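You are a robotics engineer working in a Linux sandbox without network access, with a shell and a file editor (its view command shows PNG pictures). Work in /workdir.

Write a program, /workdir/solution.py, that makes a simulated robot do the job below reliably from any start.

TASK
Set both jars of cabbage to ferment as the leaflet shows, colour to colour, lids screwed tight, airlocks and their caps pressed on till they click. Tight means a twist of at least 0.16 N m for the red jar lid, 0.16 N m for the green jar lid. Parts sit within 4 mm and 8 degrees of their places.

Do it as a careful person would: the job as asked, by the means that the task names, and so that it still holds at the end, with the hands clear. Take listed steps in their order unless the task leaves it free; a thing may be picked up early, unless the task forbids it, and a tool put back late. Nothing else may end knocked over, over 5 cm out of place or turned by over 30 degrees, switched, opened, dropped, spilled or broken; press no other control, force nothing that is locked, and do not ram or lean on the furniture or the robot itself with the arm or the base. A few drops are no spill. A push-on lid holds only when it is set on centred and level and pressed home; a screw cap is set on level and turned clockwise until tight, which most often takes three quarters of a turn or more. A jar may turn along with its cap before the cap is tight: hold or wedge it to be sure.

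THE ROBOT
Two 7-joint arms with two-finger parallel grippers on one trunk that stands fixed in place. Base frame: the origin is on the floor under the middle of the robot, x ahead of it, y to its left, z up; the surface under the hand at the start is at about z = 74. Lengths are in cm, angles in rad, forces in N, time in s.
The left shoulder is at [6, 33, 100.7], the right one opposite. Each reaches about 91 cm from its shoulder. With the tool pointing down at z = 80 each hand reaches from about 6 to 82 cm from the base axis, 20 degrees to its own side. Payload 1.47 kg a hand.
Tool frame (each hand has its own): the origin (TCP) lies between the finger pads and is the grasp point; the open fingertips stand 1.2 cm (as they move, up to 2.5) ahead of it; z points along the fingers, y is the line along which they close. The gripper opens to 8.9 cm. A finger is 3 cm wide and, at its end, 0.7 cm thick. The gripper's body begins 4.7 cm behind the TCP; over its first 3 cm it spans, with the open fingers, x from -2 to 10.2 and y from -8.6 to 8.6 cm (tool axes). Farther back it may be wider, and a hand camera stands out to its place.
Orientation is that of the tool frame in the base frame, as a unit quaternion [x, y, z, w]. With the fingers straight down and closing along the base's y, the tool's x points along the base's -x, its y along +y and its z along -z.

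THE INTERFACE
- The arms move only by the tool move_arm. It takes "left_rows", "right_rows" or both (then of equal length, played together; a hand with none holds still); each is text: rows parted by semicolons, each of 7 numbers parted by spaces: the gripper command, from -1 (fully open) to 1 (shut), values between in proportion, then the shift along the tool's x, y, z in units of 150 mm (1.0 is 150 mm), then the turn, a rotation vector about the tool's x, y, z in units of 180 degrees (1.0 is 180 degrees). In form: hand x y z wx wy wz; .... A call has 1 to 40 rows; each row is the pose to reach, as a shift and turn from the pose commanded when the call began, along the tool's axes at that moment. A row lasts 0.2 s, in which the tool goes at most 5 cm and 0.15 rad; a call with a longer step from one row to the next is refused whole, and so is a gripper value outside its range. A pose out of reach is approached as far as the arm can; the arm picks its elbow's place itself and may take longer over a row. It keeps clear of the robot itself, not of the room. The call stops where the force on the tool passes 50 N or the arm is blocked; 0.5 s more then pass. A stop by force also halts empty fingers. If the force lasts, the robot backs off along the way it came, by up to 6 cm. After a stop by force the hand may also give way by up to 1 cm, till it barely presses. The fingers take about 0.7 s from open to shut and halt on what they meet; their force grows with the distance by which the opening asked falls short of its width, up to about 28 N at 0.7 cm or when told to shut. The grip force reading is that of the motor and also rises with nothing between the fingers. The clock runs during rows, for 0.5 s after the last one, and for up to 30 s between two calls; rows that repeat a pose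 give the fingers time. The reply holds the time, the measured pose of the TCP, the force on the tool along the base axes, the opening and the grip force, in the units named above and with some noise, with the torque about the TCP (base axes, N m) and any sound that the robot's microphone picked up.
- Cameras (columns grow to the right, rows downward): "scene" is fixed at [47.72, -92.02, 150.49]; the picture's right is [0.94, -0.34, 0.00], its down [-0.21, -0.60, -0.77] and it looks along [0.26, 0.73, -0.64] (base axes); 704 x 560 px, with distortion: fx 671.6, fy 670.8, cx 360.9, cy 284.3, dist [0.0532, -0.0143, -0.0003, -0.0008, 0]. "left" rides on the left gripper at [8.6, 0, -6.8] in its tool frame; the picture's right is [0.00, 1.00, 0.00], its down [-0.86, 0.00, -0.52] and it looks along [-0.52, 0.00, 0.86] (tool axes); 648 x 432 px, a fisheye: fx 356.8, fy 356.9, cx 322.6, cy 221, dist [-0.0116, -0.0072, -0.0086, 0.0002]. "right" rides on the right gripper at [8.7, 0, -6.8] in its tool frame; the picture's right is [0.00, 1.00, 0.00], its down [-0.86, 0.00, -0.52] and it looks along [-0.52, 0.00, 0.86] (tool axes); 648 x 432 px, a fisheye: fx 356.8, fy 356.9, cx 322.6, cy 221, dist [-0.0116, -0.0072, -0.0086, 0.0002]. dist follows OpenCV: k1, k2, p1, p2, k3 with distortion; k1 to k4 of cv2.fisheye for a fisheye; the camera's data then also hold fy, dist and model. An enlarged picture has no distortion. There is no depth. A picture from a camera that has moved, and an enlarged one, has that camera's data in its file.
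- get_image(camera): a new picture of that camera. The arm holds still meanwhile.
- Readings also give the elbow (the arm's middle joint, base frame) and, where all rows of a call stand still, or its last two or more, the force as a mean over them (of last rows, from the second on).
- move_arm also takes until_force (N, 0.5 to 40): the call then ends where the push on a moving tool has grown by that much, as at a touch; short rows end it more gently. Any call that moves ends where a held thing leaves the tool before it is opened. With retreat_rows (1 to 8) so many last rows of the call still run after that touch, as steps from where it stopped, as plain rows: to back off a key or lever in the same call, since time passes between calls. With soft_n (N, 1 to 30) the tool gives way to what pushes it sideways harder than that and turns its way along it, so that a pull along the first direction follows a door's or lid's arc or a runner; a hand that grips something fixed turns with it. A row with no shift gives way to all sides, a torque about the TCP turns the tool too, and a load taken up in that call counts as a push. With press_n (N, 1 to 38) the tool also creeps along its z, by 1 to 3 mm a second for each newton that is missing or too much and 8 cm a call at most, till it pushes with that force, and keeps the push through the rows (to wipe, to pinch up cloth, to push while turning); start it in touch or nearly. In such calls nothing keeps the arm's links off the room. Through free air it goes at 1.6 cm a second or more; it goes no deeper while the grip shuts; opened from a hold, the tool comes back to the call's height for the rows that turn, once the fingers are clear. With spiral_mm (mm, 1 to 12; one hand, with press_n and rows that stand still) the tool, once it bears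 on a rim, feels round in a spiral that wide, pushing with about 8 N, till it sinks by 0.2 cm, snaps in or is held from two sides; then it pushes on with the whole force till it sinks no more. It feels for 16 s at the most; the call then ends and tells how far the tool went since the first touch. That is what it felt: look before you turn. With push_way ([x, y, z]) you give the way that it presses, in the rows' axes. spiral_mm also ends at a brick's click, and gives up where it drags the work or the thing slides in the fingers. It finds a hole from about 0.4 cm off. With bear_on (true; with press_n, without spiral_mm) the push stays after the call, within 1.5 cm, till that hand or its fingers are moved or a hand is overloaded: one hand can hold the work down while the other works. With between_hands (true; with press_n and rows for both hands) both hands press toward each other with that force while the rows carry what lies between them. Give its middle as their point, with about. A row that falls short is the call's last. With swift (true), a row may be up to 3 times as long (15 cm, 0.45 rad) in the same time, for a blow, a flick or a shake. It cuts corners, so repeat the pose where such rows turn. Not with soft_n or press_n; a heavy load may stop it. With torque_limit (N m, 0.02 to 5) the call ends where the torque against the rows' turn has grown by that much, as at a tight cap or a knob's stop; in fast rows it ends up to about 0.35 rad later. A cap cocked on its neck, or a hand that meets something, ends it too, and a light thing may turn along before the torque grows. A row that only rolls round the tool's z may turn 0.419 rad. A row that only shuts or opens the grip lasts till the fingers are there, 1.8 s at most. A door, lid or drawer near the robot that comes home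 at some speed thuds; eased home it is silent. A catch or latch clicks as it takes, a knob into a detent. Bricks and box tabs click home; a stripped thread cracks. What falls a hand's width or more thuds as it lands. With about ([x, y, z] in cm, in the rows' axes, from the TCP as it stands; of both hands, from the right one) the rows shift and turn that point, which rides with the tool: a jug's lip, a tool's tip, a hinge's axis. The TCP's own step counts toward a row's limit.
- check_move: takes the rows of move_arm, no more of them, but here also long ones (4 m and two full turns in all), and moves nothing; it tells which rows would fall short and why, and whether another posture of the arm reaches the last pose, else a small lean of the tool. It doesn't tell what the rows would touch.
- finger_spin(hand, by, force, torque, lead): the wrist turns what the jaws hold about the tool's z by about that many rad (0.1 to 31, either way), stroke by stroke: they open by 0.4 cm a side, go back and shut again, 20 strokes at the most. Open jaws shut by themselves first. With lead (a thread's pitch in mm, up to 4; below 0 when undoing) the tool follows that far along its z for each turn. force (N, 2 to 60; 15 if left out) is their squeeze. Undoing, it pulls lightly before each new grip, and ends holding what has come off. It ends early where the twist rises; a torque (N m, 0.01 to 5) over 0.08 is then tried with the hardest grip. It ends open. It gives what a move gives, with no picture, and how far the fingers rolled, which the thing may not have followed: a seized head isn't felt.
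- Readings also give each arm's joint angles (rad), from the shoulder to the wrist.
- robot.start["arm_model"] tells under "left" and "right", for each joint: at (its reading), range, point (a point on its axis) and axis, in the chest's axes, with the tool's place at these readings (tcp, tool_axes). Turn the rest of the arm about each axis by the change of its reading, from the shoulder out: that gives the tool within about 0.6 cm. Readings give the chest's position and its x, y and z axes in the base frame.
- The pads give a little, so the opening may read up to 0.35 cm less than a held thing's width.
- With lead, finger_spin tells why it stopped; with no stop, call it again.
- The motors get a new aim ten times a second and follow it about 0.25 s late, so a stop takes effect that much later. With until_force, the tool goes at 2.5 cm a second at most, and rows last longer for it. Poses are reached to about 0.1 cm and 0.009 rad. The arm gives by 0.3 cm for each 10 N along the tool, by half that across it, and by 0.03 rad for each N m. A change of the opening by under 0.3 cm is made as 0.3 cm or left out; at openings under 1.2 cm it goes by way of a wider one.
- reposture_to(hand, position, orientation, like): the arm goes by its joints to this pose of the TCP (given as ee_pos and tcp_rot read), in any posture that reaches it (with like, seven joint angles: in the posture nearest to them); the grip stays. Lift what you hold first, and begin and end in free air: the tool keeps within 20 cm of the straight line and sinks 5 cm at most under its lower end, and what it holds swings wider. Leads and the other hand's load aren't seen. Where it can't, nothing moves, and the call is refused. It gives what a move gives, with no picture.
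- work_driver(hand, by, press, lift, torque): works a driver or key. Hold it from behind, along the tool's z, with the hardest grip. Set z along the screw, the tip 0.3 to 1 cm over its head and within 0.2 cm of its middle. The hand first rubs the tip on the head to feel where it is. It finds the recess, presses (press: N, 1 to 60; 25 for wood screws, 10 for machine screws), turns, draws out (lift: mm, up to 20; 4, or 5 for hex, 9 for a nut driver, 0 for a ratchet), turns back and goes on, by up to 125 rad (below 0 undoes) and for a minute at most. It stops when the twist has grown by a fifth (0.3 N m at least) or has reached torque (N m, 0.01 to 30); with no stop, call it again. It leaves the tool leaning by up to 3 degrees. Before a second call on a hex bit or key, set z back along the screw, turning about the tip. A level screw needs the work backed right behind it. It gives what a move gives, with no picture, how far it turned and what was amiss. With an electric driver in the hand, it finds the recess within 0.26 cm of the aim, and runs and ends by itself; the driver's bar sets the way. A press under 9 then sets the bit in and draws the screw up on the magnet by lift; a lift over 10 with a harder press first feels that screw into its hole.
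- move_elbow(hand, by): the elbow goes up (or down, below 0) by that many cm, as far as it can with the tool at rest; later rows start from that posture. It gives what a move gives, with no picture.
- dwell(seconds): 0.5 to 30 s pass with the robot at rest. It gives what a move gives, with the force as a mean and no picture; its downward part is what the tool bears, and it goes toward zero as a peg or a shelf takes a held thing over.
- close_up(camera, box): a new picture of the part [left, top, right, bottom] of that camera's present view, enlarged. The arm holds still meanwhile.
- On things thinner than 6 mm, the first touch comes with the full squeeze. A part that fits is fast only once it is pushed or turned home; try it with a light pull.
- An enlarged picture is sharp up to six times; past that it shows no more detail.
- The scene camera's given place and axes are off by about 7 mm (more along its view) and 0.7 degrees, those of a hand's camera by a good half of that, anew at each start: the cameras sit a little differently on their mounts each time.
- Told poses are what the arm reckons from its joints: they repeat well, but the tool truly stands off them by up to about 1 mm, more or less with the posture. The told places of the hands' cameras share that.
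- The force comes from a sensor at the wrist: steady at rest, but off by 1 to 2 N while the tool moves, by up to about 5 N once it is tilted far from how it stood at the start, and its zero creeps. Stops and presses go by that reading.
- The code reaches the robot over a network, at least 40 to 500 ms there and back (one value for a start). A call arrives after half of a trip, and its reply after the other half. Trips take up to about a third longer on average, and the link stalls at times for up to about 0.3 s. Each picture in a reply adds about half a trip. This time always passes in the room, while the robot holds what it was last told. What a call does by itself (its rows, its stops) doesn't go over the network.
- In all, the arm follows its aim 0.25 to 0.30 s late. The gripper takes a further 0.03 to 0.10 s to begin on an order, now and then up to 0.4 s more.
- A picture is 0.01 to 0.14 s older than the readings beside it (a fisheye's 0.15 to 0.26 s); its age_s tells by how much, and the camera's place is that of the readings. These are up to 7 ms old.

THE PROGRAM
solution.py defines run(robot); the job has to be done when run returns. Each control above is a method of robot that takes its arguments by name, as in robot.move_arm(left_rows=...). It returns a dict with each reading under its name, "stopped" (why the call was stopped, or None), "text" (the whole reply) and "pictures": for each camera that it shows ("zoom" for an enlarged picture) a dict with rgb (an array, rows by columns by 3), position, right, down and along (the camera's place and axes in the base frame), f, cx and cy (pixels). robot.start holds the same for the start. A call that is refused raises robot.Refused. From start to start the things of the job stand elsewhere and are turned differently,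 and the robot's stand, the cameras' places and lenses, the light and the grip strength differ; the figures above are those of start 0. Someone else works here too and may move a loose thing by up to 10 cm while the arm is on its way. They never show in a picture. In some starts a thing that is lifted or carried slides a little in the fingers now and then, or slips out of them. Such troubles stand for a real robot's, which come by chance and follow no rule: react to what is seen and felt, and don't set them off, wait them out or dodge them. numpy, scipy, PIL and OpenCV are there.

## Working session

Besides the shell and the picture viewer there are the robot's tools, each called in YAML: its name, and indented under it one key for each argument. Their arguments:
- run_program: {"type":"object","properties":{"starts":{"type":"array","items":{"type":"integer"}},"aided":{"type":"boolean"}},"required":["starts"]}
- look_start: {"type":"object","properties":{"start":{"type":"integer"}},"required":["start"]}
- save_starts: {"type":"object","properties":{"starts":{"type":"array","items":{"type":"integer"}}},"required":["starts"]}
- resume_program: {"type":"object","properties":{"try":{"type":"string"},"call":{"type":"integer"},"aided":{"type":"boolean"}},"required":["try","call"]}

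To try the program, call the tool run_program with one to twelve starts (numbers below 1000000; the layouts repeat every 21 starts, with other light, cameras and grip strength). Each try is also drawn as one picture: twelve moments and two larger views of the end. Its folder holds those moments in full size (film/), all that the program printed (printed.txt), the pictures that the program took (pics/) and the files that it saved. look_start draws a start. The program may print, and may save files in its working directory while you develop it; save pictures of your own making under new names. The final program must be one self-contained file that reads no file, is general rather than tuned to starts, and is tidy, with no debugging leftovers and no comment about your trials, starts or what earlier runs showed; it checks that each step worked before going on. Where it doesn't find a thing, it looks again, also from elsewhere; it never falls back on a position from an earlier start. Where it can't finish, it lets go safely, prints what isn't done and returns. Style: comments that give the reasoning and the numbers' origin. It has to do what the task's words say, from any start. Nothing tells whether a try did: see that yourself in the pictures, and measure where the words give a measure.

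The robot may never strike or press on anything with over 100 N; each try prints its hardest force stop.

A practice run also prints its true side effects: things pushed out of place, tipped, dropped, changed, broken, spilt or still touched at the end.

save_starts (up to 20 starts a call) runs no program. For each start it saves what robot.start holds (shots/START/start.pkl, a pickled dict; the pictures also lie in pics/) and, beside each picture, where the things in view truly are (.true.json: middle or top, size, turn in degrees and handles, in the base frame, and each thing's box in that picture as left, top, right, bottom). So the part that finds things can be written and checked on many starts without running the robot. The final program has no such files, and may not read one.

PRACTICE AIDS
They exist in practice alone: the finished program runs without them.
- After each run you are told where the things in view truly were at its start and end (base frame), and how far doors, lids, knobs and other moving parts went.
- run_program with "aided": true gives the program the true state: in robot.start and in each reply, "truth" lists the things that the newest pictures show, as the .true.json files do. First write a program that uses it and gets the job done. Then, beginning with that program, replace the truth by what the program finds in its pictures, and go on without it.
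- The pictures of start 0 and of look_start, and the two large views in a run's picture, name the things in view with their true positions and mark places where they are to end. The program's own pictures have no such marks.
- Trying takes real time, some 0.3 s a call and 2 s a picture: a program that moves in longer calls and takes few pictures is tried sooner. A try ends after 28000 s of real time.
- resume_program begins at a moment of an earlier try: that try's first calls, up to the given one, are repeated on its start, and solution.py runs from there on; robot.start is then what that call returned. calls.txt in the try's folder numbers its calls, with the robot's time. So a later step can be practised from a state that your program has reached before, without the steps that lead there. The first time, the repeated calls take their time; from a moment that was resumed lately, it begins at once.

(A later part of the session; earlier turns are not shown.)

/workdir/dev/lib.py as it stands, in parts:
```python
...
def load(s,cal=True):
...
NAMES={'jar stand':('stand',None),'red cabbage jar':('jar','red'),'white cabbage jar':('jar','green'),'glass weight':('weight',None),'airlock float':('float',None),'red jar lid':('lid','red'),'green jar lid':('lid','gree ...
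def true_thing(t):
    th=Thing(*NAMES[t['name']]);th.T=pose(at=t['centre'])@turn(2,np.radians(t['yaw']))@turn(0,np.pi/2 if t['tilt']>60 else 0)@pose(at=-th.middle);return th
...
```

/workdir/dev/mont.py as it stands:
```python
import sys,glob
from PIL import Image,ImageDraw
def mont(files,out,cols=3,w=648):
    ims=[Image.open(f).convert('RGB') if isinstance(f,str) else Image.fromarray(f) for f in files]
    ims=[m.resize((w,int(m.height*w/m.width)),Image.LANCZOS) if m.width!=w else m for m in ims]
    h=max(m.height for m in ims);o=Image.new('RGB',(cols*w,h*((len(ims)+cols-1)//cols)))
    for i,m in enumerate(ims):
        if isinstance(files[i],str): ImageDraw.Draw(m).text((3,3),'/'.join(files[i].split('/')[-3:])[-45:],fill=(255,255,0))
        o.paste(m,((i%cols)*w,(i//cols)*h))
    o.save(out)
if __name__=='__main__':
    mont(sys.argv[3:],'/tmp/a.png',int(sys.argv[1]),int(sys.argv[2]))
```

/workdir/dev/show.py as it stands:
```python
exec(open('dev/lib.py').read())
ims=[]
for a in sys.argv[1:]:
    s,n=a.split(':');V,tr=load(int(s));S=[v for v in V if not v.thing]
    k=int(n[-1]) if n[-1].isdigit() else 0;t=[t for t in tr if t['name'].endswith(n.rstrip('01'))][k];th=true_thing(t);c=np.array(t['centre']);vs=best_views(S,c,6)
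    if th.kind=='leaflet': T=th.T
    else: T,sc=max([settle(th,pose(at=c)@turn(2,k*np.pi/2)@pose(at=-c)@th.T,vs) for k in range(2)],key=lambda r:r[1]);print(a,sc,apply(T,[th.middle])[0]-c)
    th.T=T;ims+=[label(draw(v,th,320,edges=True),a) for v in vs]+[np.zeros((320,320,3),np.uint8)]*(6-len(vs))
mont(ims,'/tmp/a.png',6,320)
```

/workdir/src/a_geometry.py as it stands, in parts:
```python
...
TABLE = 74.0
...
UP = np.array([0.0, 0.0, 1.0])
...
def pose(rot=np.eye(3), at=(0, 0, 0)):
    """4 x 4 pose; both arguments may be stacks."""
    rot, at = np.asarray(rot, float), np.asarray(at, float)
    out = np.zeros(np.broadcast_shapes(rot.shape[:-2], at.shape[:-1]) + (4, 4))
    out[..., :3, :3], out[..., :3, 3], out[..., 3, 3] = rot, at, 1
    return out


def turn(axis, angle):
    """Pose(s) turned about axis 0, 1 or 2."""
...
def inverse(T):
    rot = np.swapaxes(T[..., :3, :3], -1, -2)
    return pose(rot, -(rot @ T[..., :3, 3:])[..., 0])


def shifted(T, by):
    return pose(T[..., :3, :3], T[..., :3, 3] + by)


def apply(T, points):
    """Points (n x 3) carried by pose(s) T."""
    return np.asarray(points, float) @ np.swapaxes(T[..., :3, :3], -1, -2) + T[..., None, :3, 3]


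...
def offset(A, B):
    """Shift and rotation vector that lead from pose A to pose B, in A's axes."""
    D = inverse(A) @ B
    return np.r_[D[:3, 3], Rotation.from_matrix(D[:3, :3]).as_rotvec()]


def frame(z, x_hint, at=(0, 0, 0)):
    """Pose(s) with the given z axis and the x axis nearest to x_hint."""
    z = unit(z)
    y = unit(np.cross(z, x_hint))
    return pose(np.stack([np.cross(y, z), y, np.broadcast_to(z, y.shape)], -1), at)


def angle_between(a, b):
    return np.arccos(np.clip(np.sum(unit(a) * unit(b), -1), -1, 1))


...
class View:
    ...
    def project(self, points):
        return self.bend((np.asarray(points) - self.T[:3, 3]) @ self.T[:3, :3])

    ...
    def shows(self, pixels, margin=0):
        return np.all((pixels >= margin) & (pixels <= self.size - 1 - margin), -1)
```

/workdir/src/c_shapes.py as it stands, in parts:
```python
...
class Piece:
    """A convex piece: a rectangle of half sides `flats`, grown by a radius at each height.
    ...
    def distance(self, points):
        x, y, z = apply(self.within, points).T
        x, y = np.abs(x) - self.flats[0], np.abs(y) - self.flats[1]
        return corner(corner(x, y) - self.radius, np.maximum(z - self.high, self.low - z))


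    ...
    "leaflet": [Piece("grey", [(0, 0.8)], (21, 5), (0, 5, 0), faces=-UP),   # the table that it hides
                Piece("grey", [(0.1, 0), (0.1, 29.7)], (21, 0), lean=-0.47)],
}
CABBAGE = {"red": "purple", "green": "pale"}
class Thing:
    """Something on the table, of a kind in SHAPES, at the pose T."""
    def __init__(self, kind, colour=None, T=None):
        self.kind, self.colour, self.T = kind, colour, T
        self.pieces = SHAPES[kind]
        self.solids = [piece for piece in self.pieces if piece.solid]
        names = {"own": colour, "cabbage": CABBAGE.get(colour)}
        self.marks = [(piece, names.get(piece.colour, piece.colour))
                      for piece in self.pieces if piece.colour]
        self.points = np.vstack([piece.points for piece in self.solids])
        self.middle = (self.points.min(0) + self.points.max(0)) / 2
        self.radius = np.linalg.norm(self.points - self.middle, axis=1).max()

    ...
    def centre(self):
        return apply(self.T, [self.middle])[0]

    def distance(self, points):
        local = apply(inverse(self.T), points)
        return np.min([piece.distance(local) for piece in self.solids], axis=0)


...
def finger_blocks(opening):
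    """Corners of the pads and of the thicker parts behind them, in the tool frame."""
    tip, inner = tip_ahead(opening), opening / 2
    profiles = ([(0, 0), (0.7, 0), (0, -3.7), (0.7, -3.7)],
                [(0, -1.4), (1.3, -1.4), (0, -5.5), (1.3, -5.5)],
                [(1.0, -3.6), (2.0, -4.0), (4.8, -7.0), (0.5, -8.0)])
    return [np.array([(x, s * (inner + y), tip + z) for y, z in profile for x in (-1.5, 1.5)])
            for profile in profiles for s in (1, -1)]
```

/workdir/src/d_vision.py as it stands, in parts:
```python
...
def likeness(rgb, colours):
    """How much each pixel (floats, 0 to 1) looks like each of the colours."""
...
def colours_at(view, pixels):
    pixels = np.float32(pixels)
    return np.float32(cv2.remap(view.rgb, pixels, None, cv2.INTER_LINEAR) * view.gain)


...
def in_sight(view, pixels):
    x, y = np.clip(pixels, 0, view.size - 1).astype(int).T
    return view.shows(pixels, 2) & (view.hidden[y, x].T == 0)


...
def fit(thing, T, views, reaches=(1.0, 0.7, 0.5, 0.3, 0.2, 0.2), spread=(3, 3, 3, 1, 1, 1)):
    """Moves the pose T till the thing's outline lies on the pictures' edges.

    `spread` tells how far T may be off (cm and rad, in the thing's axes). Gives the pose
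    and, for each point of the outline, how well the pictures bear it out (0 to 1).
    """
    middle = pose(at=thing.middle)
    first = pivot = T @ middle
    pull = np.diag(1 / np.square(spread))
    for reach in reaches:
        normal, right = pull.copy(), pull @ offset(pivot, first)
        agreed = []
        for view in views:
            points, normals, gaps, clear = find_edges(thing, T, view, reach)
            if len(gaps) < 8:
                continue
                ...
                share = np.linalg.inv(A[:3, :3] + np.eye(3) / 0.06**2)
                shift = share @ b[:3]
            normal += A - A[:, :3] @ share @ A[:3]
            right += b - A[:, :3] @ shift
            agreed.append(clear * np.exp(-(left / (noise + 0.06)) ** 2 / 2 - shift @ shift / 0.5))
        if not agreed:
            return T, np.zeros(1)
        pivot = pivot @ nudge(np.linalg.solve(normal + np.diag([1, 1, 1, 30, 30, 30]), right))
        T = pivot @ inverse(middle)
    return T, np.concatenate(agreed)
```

View /tmp/a.png

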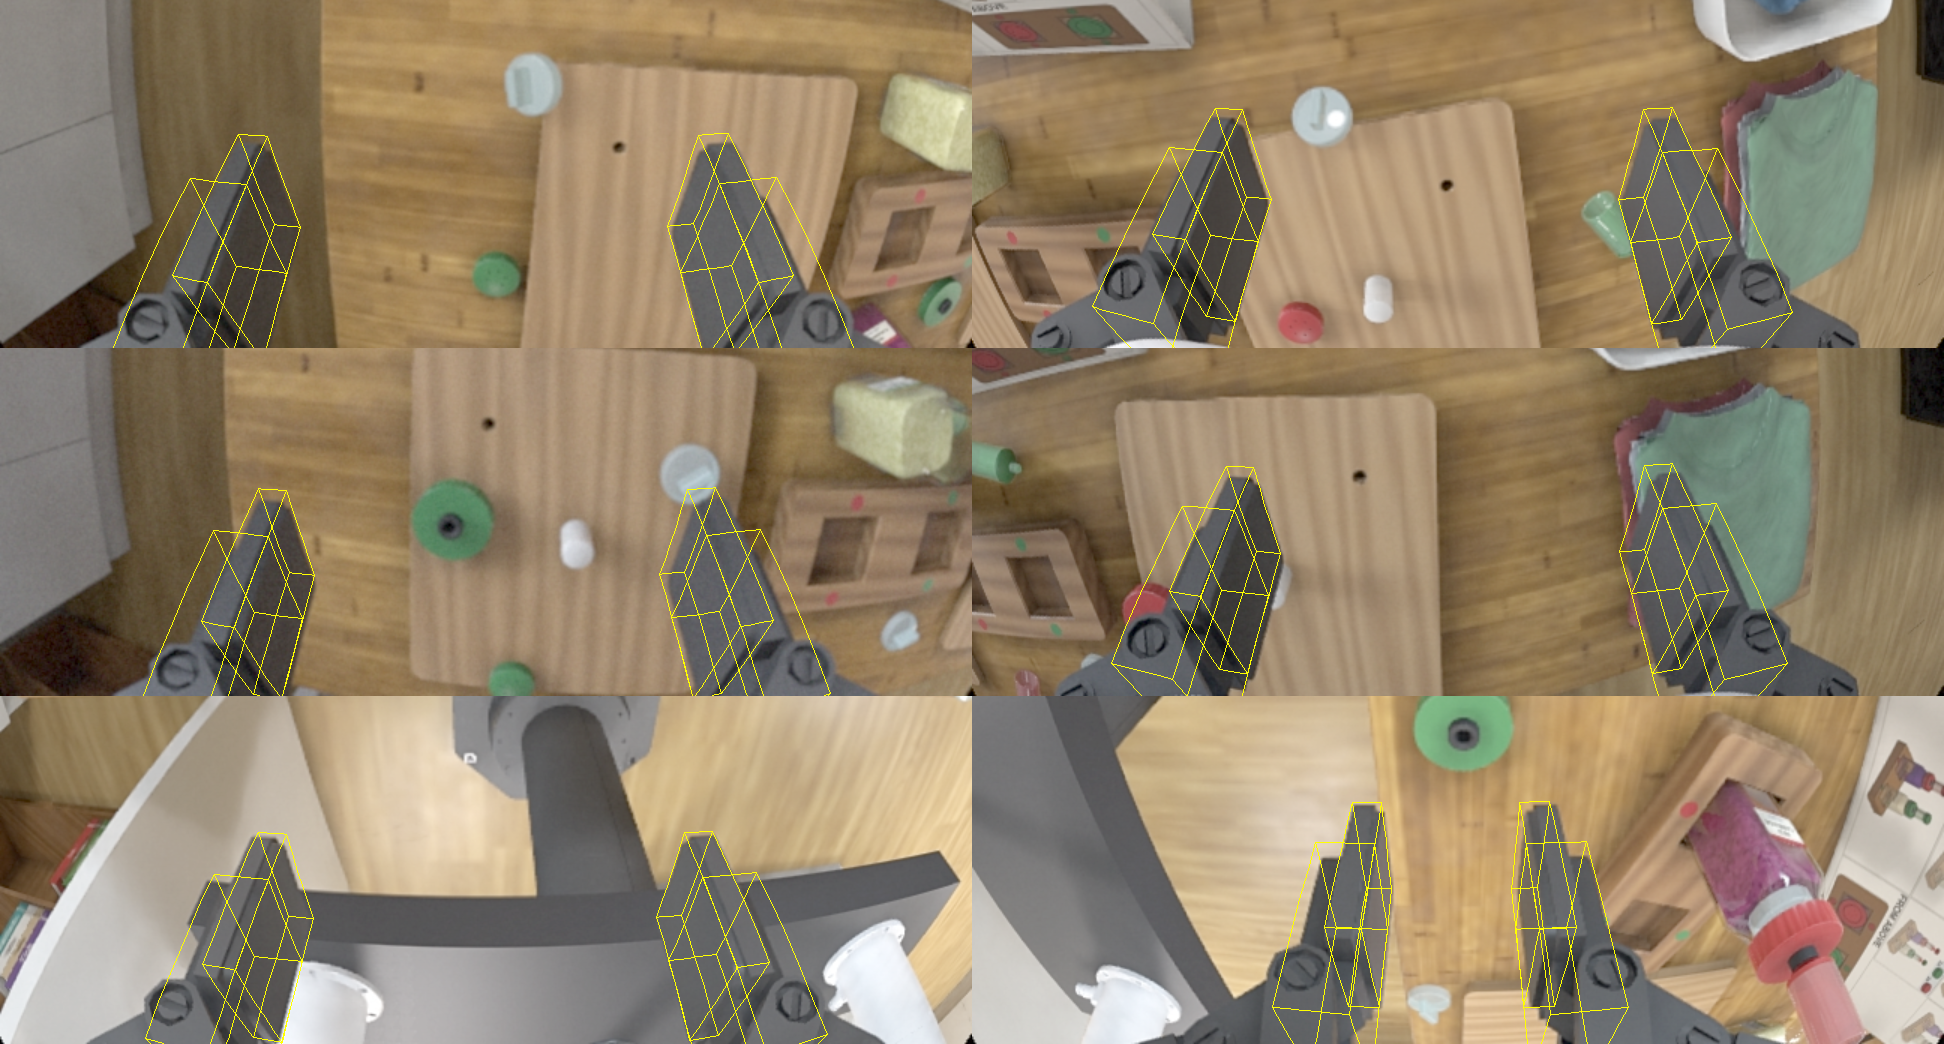

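```bash
cd /workdir && python3 - <<'E'
s=open('src/c_shapes.py').read()
s=s.replace('[(0.1, 0), (0.1, 29.7)], (21, 0), lean=-0.47)','[(0.1, 0), (0.1, 30.5)], (20.9, 0), lean=-np.pi / 6),\n                Piece(None, [(0.1, 0), (0.1, 12)], (20.9, 5), (0, 14, 0))')
a=s.index("    profiles = (")
s=s[:a]+'''    profiles = ((1.5, [(0, 0), (0.65, 0), (0, -4.5), (0.65, -4.5)]),
                (0.8, [(0, -1.4), (1.3, -1.4), (0, -5.5), (1.3, -5.5)]),
                (0.9, [(1.0, -3.8), (2.0, -4.2), (4.6, -7.5), (0.5, -8.0)]))
    return [np.array([(x, s * (inner + y), tip + z) for y, z in profile for x in (-half, half)])
            for half, profile in profiles for s in (1, -1)]
'''
s=s.replace("        self.radius = np.linalg.norm","        self.pivot = pose(at=self.pieces[0].points.mean(0))\n        self.radius = np.linalg.norm")
s=s.replace("pose(at=self.pieces[0].points.mean(0))","pose(at=(self.pieces[0].points.min(0) + self.pieces[0].points.max(0)) / 2)")
open('src/c_shapes.py','w').write(s)
s=open('src/d_vision.py').read()
s=s.replace("    middle = pose(at=thing.middle)\n    first = pivot = T @ middle","    first = pivot = T @ thing.pivot").replace("inverse(middle)","inverse(thing.pivot)")
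open('src/d_vision.py','w').write(s)
E
cat > src/e_search.py <<'E'


# ------------------------------------------------------------------ search

def headings(count, span=np.pi, lying=False):
    return list(turn(2, np.arange(count) * span / count) @ turn(0, np.pi / 2 * lying))


CELL = 0.5
GRID = np.stack(np.meshgrid(np.arange(34, 108, CELL), np.arange(-90, 76, CELL), [TABLE],
                            indexing="ij"), -1)[:, :, 0]   # the table, as far as the hands reach
FIXTURES = ("stand", "board", "leaflet")   # these always stand flat on the table
# The ways in which a thing may rest, each with the headings that are worth telling apart.
RESTING = {"stand": [headings(60, 2 * np.pi)], "board": [headings(18)],
           "leaflet": [headings(24, -np.pi)],   # it faces the robot
           "jar": [headings(3, np.pi / 2), headings(12, lying=True)],
           "airlock": [headings(1), headings(12, lying=True)],
           "float": [headings(1), headings(6, lying=True)],
           "lid": [headings(1)], "cap": [headings(1)], "weight": [headings(1)]}
# Turns that change a part's outline so little that a fit may stop short of them.
LEANS = [turn(axis, angle) for axis in (0, 1) for angle in (-0.55, 0.55)]
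OVER = turn(0, np.pi)
ALIKE = {"jar": [R @ S for R in headings(4) for S in (np.eye(4), OVER)],
         "airlock": [OVER], "float": [], "lid": LEANS + [OVER], "cap": LEANS,
         "weight": [R @ S for R in LEANS + [np.eye(4)] for S in headings(4)]}


class Votes:
    """Maps of levels over the table: the share of the pictures that show a colour there."""
    COLOURS = ("red", "green", "purple", "pale", "grey", "board", "wood")

    def __init__(self, views):
        self.views, self.levels = views, {}

    def share(self, colour, height):
        level = round(height / 0.8)
        if level not in self.levels:
            total, seen = 0, 0
            for view in self.views:
                pixels = view.project(GRID + UP * level * 0.8)
                shown = np.float32(in_sight(view, pixels))[..., None]
                total = total + likeness(colours_at(view, pixels), self.COLOURS) * shown
                seen = seen + shown
            self.levels[level] = total / np.maximum(seen, 2)
        return self.levels[level][..., self.COLOURS.index(colour)]

    def guesses(self, thing, turns, support, allowed, count):
        """The likeliest poses on a support: the thing's colour within it, and none all round."""
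        marks = [m for m in thing.marks if m[0].high == thing.marks[0][0].high]
        anchor = np.mean([piece.points.min(0) + piece.points.max(0) for piece, _ in marks], 0) / 2
        reach = np.arange(-int(thing.radius / CELL) - 6, int(thing.radius / CELL) + 7) * CELL
        patch = np.stack(np.meshgrid(reach, reach, [0], indexing="ij"), -1).reshape(-1, 3)
        poses, scores = [], []
        for R in turns:
            R = R @ pose(at=-anchor)
            height = support - apply(R, thing.points)[:, 2].min()
            matches = []
            for colour in {colour for _, colour in marks}:
                gap = np.min([piece.distance(apply(inverse(R), patch))
                              for piece, c in marks if c == colour], 0).reshape(len(reach), -1)
                inside, around = gap < 0.01, (gap > 0.8) & (gap < 2.6)
                matches.append(cv2.filter2D(self.share(colour, height) ** 2, -1,
                                            inside / inside.sum() - 2 * around / around.sum()))
            poses.append(shifted(R, UP * height))
            scores.append(np.min(matches, 0))
        best, score = np.argmax(scores, 0), np.max(scores, 0) * allowed
        found = []
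        while len(found) < count and score.max() > 0.05:
            cell = np.unravel_index(np.argmax(score), score.shape)
            found.append(shifted(poses[best[cell]], GRID[cell]))
            score[np.linalg.norm(GRID - GRID[cell], axis=-1) < 1 + thing.radius * 0.7] = 0
        return found

    def search(self, thing, allowed, count=4):
        """The best pose for the thing in the allowed cells, and its score."""
        trials = []
        for turns in RESTING[thing.kind]:
            for support in (0,) if thing.kind in FIXTURES else (0, 1.6):   # table or board
                for T in self.guesses(thing, turns, support, allowed, count):
                    views = best_views(self.views, (T @ thing.pivot)[:3, 3])
                    trials.append(settle(thing, T, views))
        return max(trials, key=lambda trial: trial[1], default=(None, 0))


def settle(thing, T, views):
    """The best fit near the pose T, other ways round included, and its score."""
    if thing.kind in FIXTURES:
        flat = frame(UP, T[:3, 0], [*T[:2, 3], TABLE])
        T, agreed = fit(thing, flat, views, (2, 1.5, 1, 0.6, 0.4, 0.3), (9, 9, 1e-3, 1e-4, 1e-4, 1))
        return T, agreed.mean()

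    def merit(trial):   # a pose that accounts for a further mark beats one that hides it
        return np.sum(trial[1] - 0.3)

    best = fit(thing, T, views, (1.5, 1.0, 0.7, 0.4, 0.2))
    for _ in range(2):
        other = max((fit(thing, best[0] @ thing.pivot @ R @ inverse(thing.pivot), views,
                         (0.9, 0.6, 0.3, 0.2)) for R in ALIKE[thing.kind]), key=merit, default=best)
        before, best = merit(best), fit(thing, max(best, other, key=merit)[0], views, (0.3, 0.2))
        if merit(best) < max(before + 2, 0):
            break
    return best[0], best[1].mean()


def best_views(views, point, count=5):
    """The views that show the point largest."""
    showing = [v for v in views if in_sight(v, v.project([point]))[0]
               and v.shows(v.project(point), 12)]
    return sorted(showing, key=lambda v: np.linalg.norm(point - v.T[:3, 3]) / v.f[0])[:count]
E
cat > dev/det.py <<'E'
exec(open('dev/lib.py').read())
for s in map(int,sys.argv[1:]):
    V,tr=load(s);S=[v for v in V if not v.thing];t0=time.time();vo=Votes(S);row=[];al=np.ones(GRID.shape[:2],bool);W=[]
    TT=[(true_thing(t),t) for t in tr if t['name'] in NAMES]
    for kc in [('stand',None),('board',None),('board',None),('leaflet',None)]+[(k,c if k not in('weight','float') else None) for k in('jar','lid','airlock','cap','weight','float') for c in CABBAGE]:
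        th=Thing(*kc);ts=[t for x,t in TT if (x.kind,x.colour)==kc];al=np.ones(GRID.shape[:2],bool)
        for w in W:
            if w.kind not in FIXTURES or w.kind==th.kind: al&=np.linalg.norm(GRID[...,:2]-w.centre[:2],axis=-1)>min(w.radius*.8,2.5 if w.kind!='board' else 99)
        th.T,sc=vo.search(th,al)
        if th.T is None: row.append(f'{th}:NONE');continue
        W.append(th);t=min(ts,key=lambda t:np.linalg.norm(th.centre-t['centre']))
        e=np.linalg.norm(th.centre-t['centre']);dt=np.degrees(angle_between(th.T[:3,2],UP))-t['tilt']
        row.append((kc[1] or ' ')[0].strip()+kc[0][:2].upper()+f':{sc*100:.0f}'+('X' if e>2 else (f'e{e:.1f}' if e>.4 else '')+(f't{dt:.0f}' if abs(dt)>8 else '')))
    print(s,f'{time.time()-t0:.1f}',*row)
    pickle.dump([(w.kind,w.colour,w.T) for w in W],open(f'data/{s}.things','wb'))
E
cat > dev/all.sh <<'E'
export OMP_NUM_THREADS=1 OPENBLAS_NUM_THREADS=1
(python3 $1 0 1 2 3 4 5 6 7 8 9 >/tmp/o1 2>&1 & python3 $1 10 11 12 13 14 15 16 17 18 19 > /tmp/o2 2>&1; wait); cat /tmp/o1 /tmp/o2
E
bash dev/all.sh dev/det.py
```

```text
0 16.7 ST:94 BO:73 BO:69 LE:18X rJA:48 gJA:70 rLI:83 gLI:88 rAI:78 gAI:83 rCA:93 gCA:77 WE:67 WE:67 FL:96 FL:86
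1 14.2 ST:92 BO:81 BO:74 LE:11X rJA:48 gJA:59 rLI:87 gLI:73 rAI:66 gAI:87 rCA:94 gCA:75 WE:66 WE:60 FL:91 FL:87
2 14.3 ST:92 BO:78 BO:66 LE:19X rJA:45 gJA:56 rLI:79 gLI:84 rAI:85 gAI:81 rCA:94 gCA:87 WE:74 WE:74 FL:95 FL:87
3 17.8 ST:91 BO:75 BO:65 LE:23X rJA:53 gJA:48 rLI:89 gLI:85 rAI:82 gAI:84 rCA:91 gCA:91 WE:66 WE:60 FL:89 FL:79
4 16.5 ST:93 BO:76 BO:61 LE:10X rJA:57 gJA:61 rLI:89 gLI:83 rAI:75 gAI:85 rCA:92 gCA:86 WE:69 WE:62 FL:94 FL:90
5 16.4 ST:92 BO:66 BO:58 LE:10X rJA:49 gJA:53 rLI:86 gLI:83 rAI:76 gAI:78 rCA:90 gCA:88 WE:60 WE:61 FL:80 FL:67
6 16.0 ST:93 BO:79 BO:63 LE:13X rJA:50 gJA:65 rLI:88 gLI:83 rAI:75 gAI:92 rCA:93 gCA:93 WE:66 WE:67 FL:88 FL:86
7 16.2 ST:87 BO:71 BO:56 LE:16X rJA:46 gJA:52 rLI:86 gLI:81 rAI:79 gAI:86 rCA:93 gCA:76 WE:62 WE:35X FL:84 FL:73
8 16.6 ST:89 BO:73 BO:58 LE:8X rJA:53 gJA:43 rLI:89 gLI:85 rAI:86 gAI:80 rCA:90 gCA:90 WE:75 WE:66 FL:92 FL:85
9 16.9 ST:95 BO:79 BO:78 LE:13X rJA:57 gJA:50 rLI:84 gLI:77 rAI:86 gAI:81 rCA:96 gCA:83 WE:77 WE:73 FL:94 FL:85
10 16.1 ST:94 BO:63 BO:59 LE:9X rJA:27X gJA:58 rLI:87 gLI:86 rAI:77 gAI:81 rCA:90 gCA:92 WE:66 WE:59 FL:93 FL:93
11 18.3 ST:95 BO:72 BO:56 LE:17X rJA:72 gJA:34e0.7 rLI:92 gLI:80 rAI:83 gAI:94 rCA:95 gCA:80t19 WE:68 WE:68 FL:96 FL:79
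12 14.8 ST:95 BO:77 BO:73 LE:13X rJA:51 gJA:70 rLI:86 gLI:83 rAI:90 gAI:64 rCA:83 gCA:92 WE:78 WE:78 FL:89 FL:87
13 16.3 ST:93 BO:73 BO:54 LE:11X rJA:63 gJA:56 rLI:89 gLI:85 rAI:79 gAI:73 rCA:93 gCA:89 WE:59t14 WE:50 FL:88 FL:83
14 15.9 ST:92 BO:74 BO:46 LE:20X rJA:40 gJA:60 rLI:89 gLI:77 rAI:77 gAI:82 rCA:84 gCA:92 WE:61 WE:60 FL:91 FL:78
15 17.6 ST:92 BO:70 BO:68 LE:10X rJA:55 gJA:70 rLI:92 gLI:84 rAI:76 gAI:83 rCA:94 gCA:94 WE:68 WE:59 FL:94 FL:84
16 17.4 ST:95 BO:76 BO:68 LE:27X rJA:50e0.4 gJA:72 rLI:81 gLI:91 rAI:77 gAI:86 rCA:84 gCA:94 WE:58 WE:58 FL:94 FL:91
17 14.8 ST:94 BO:74 BO:66 LE:15X rJA:48 gJA:68 rLI:90 gLI:83 rAI:77 gAI:88 rCA:93 gCA:85 WE:70 WE:56 FL:94 FL:91
18 15.5 ST:95 BO:81 BO:77 LE:14X rJA:40 gJA:67 rLI:92 gLI:80 rAI:71 gAI:89 rCA:94 gCA:88 WE:66 WE:58 FL:94 FL:92
19 16.6 ST:92 BO:71 BO:50 LE:21X rJA:62 gJA:54 rLI:81 gLI:76 rAI:80 gAI:88 rCA:73 gCA:85 WE:80 WE:60 FL:87 FL:87
```

```bash
cd /workdir && python3 dev/show.py "7:weight0" "10:red cabbage jar" "11:white cabbage jar" "11:green airlock cap" "13:weight0"; cat > /tmp/t.py <<'E'
exec(open('dev/lib.py').read())
for s in (0,1,4,8):
    V,tr=load(s);S=[v for v in V if not v.thing];vo=Votes(S);t=[t for t in tr if 'leaflet' in t['name']][0];T0=pose(at=[*t['centre'][:2],74])@turn(2,np.radians(t['yaw']))@pose(at=[0,-9.45,0]);th=Thing('leaflet')
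    for T in vo.guesses(th,RESTING['leaflet'][0],0,1,3): print(s,offset(T0,T),len(best_views(S,(T@th.pivot)[:3,3])))
E
python3 /tmp/t.py
```

```text
7:weight0 0.380045687045715 [-0.095 -0.182  0.104]
10:red cabbage jar 0.4548726012187435 [ 0.092  0.146 -0.131]
11:white cabbage jar 0.6629567715798954 [-0.185  0.231  0.341]
11:green airlock cap 0.7385574278298123 [-0.13   0.073  0.27 ]
13:weight0 0.5843926598612869 [0.017 0.115 0.019]
0 [62.503 -8.602  0.05   0.     0.     1.283] 3
0 [66.842 12.127  0.05   0.     0.     1.414] 0
0 [ 72.803 -23.748   0.05    0.      0.     -0.157] 3
1 [60.982 -6.848  0.05   0.     0.     1.3  ] 4
1 [65.098 14.944  0.05   0.     0.     1.431] 2
1 [ 72.18  -20.891   0.05    0.      0.     -0.14 ] 4
4 [68.737  5.496  0.05   0.     0.     1.457] 3
4 [70.427 25.682  0.05   0.     0.     1.588] 0
4 [  9.72  -48.889   0.05    0.      0.      1.588] 5
8 [68.125  5.031  0.05   0.     0.     1.344] 5
8 [80.632 14.31   0.05   0.     0.     0.166] 2
8 [82.248 -7.69   0.05   0.     0.     0.035] 4
```

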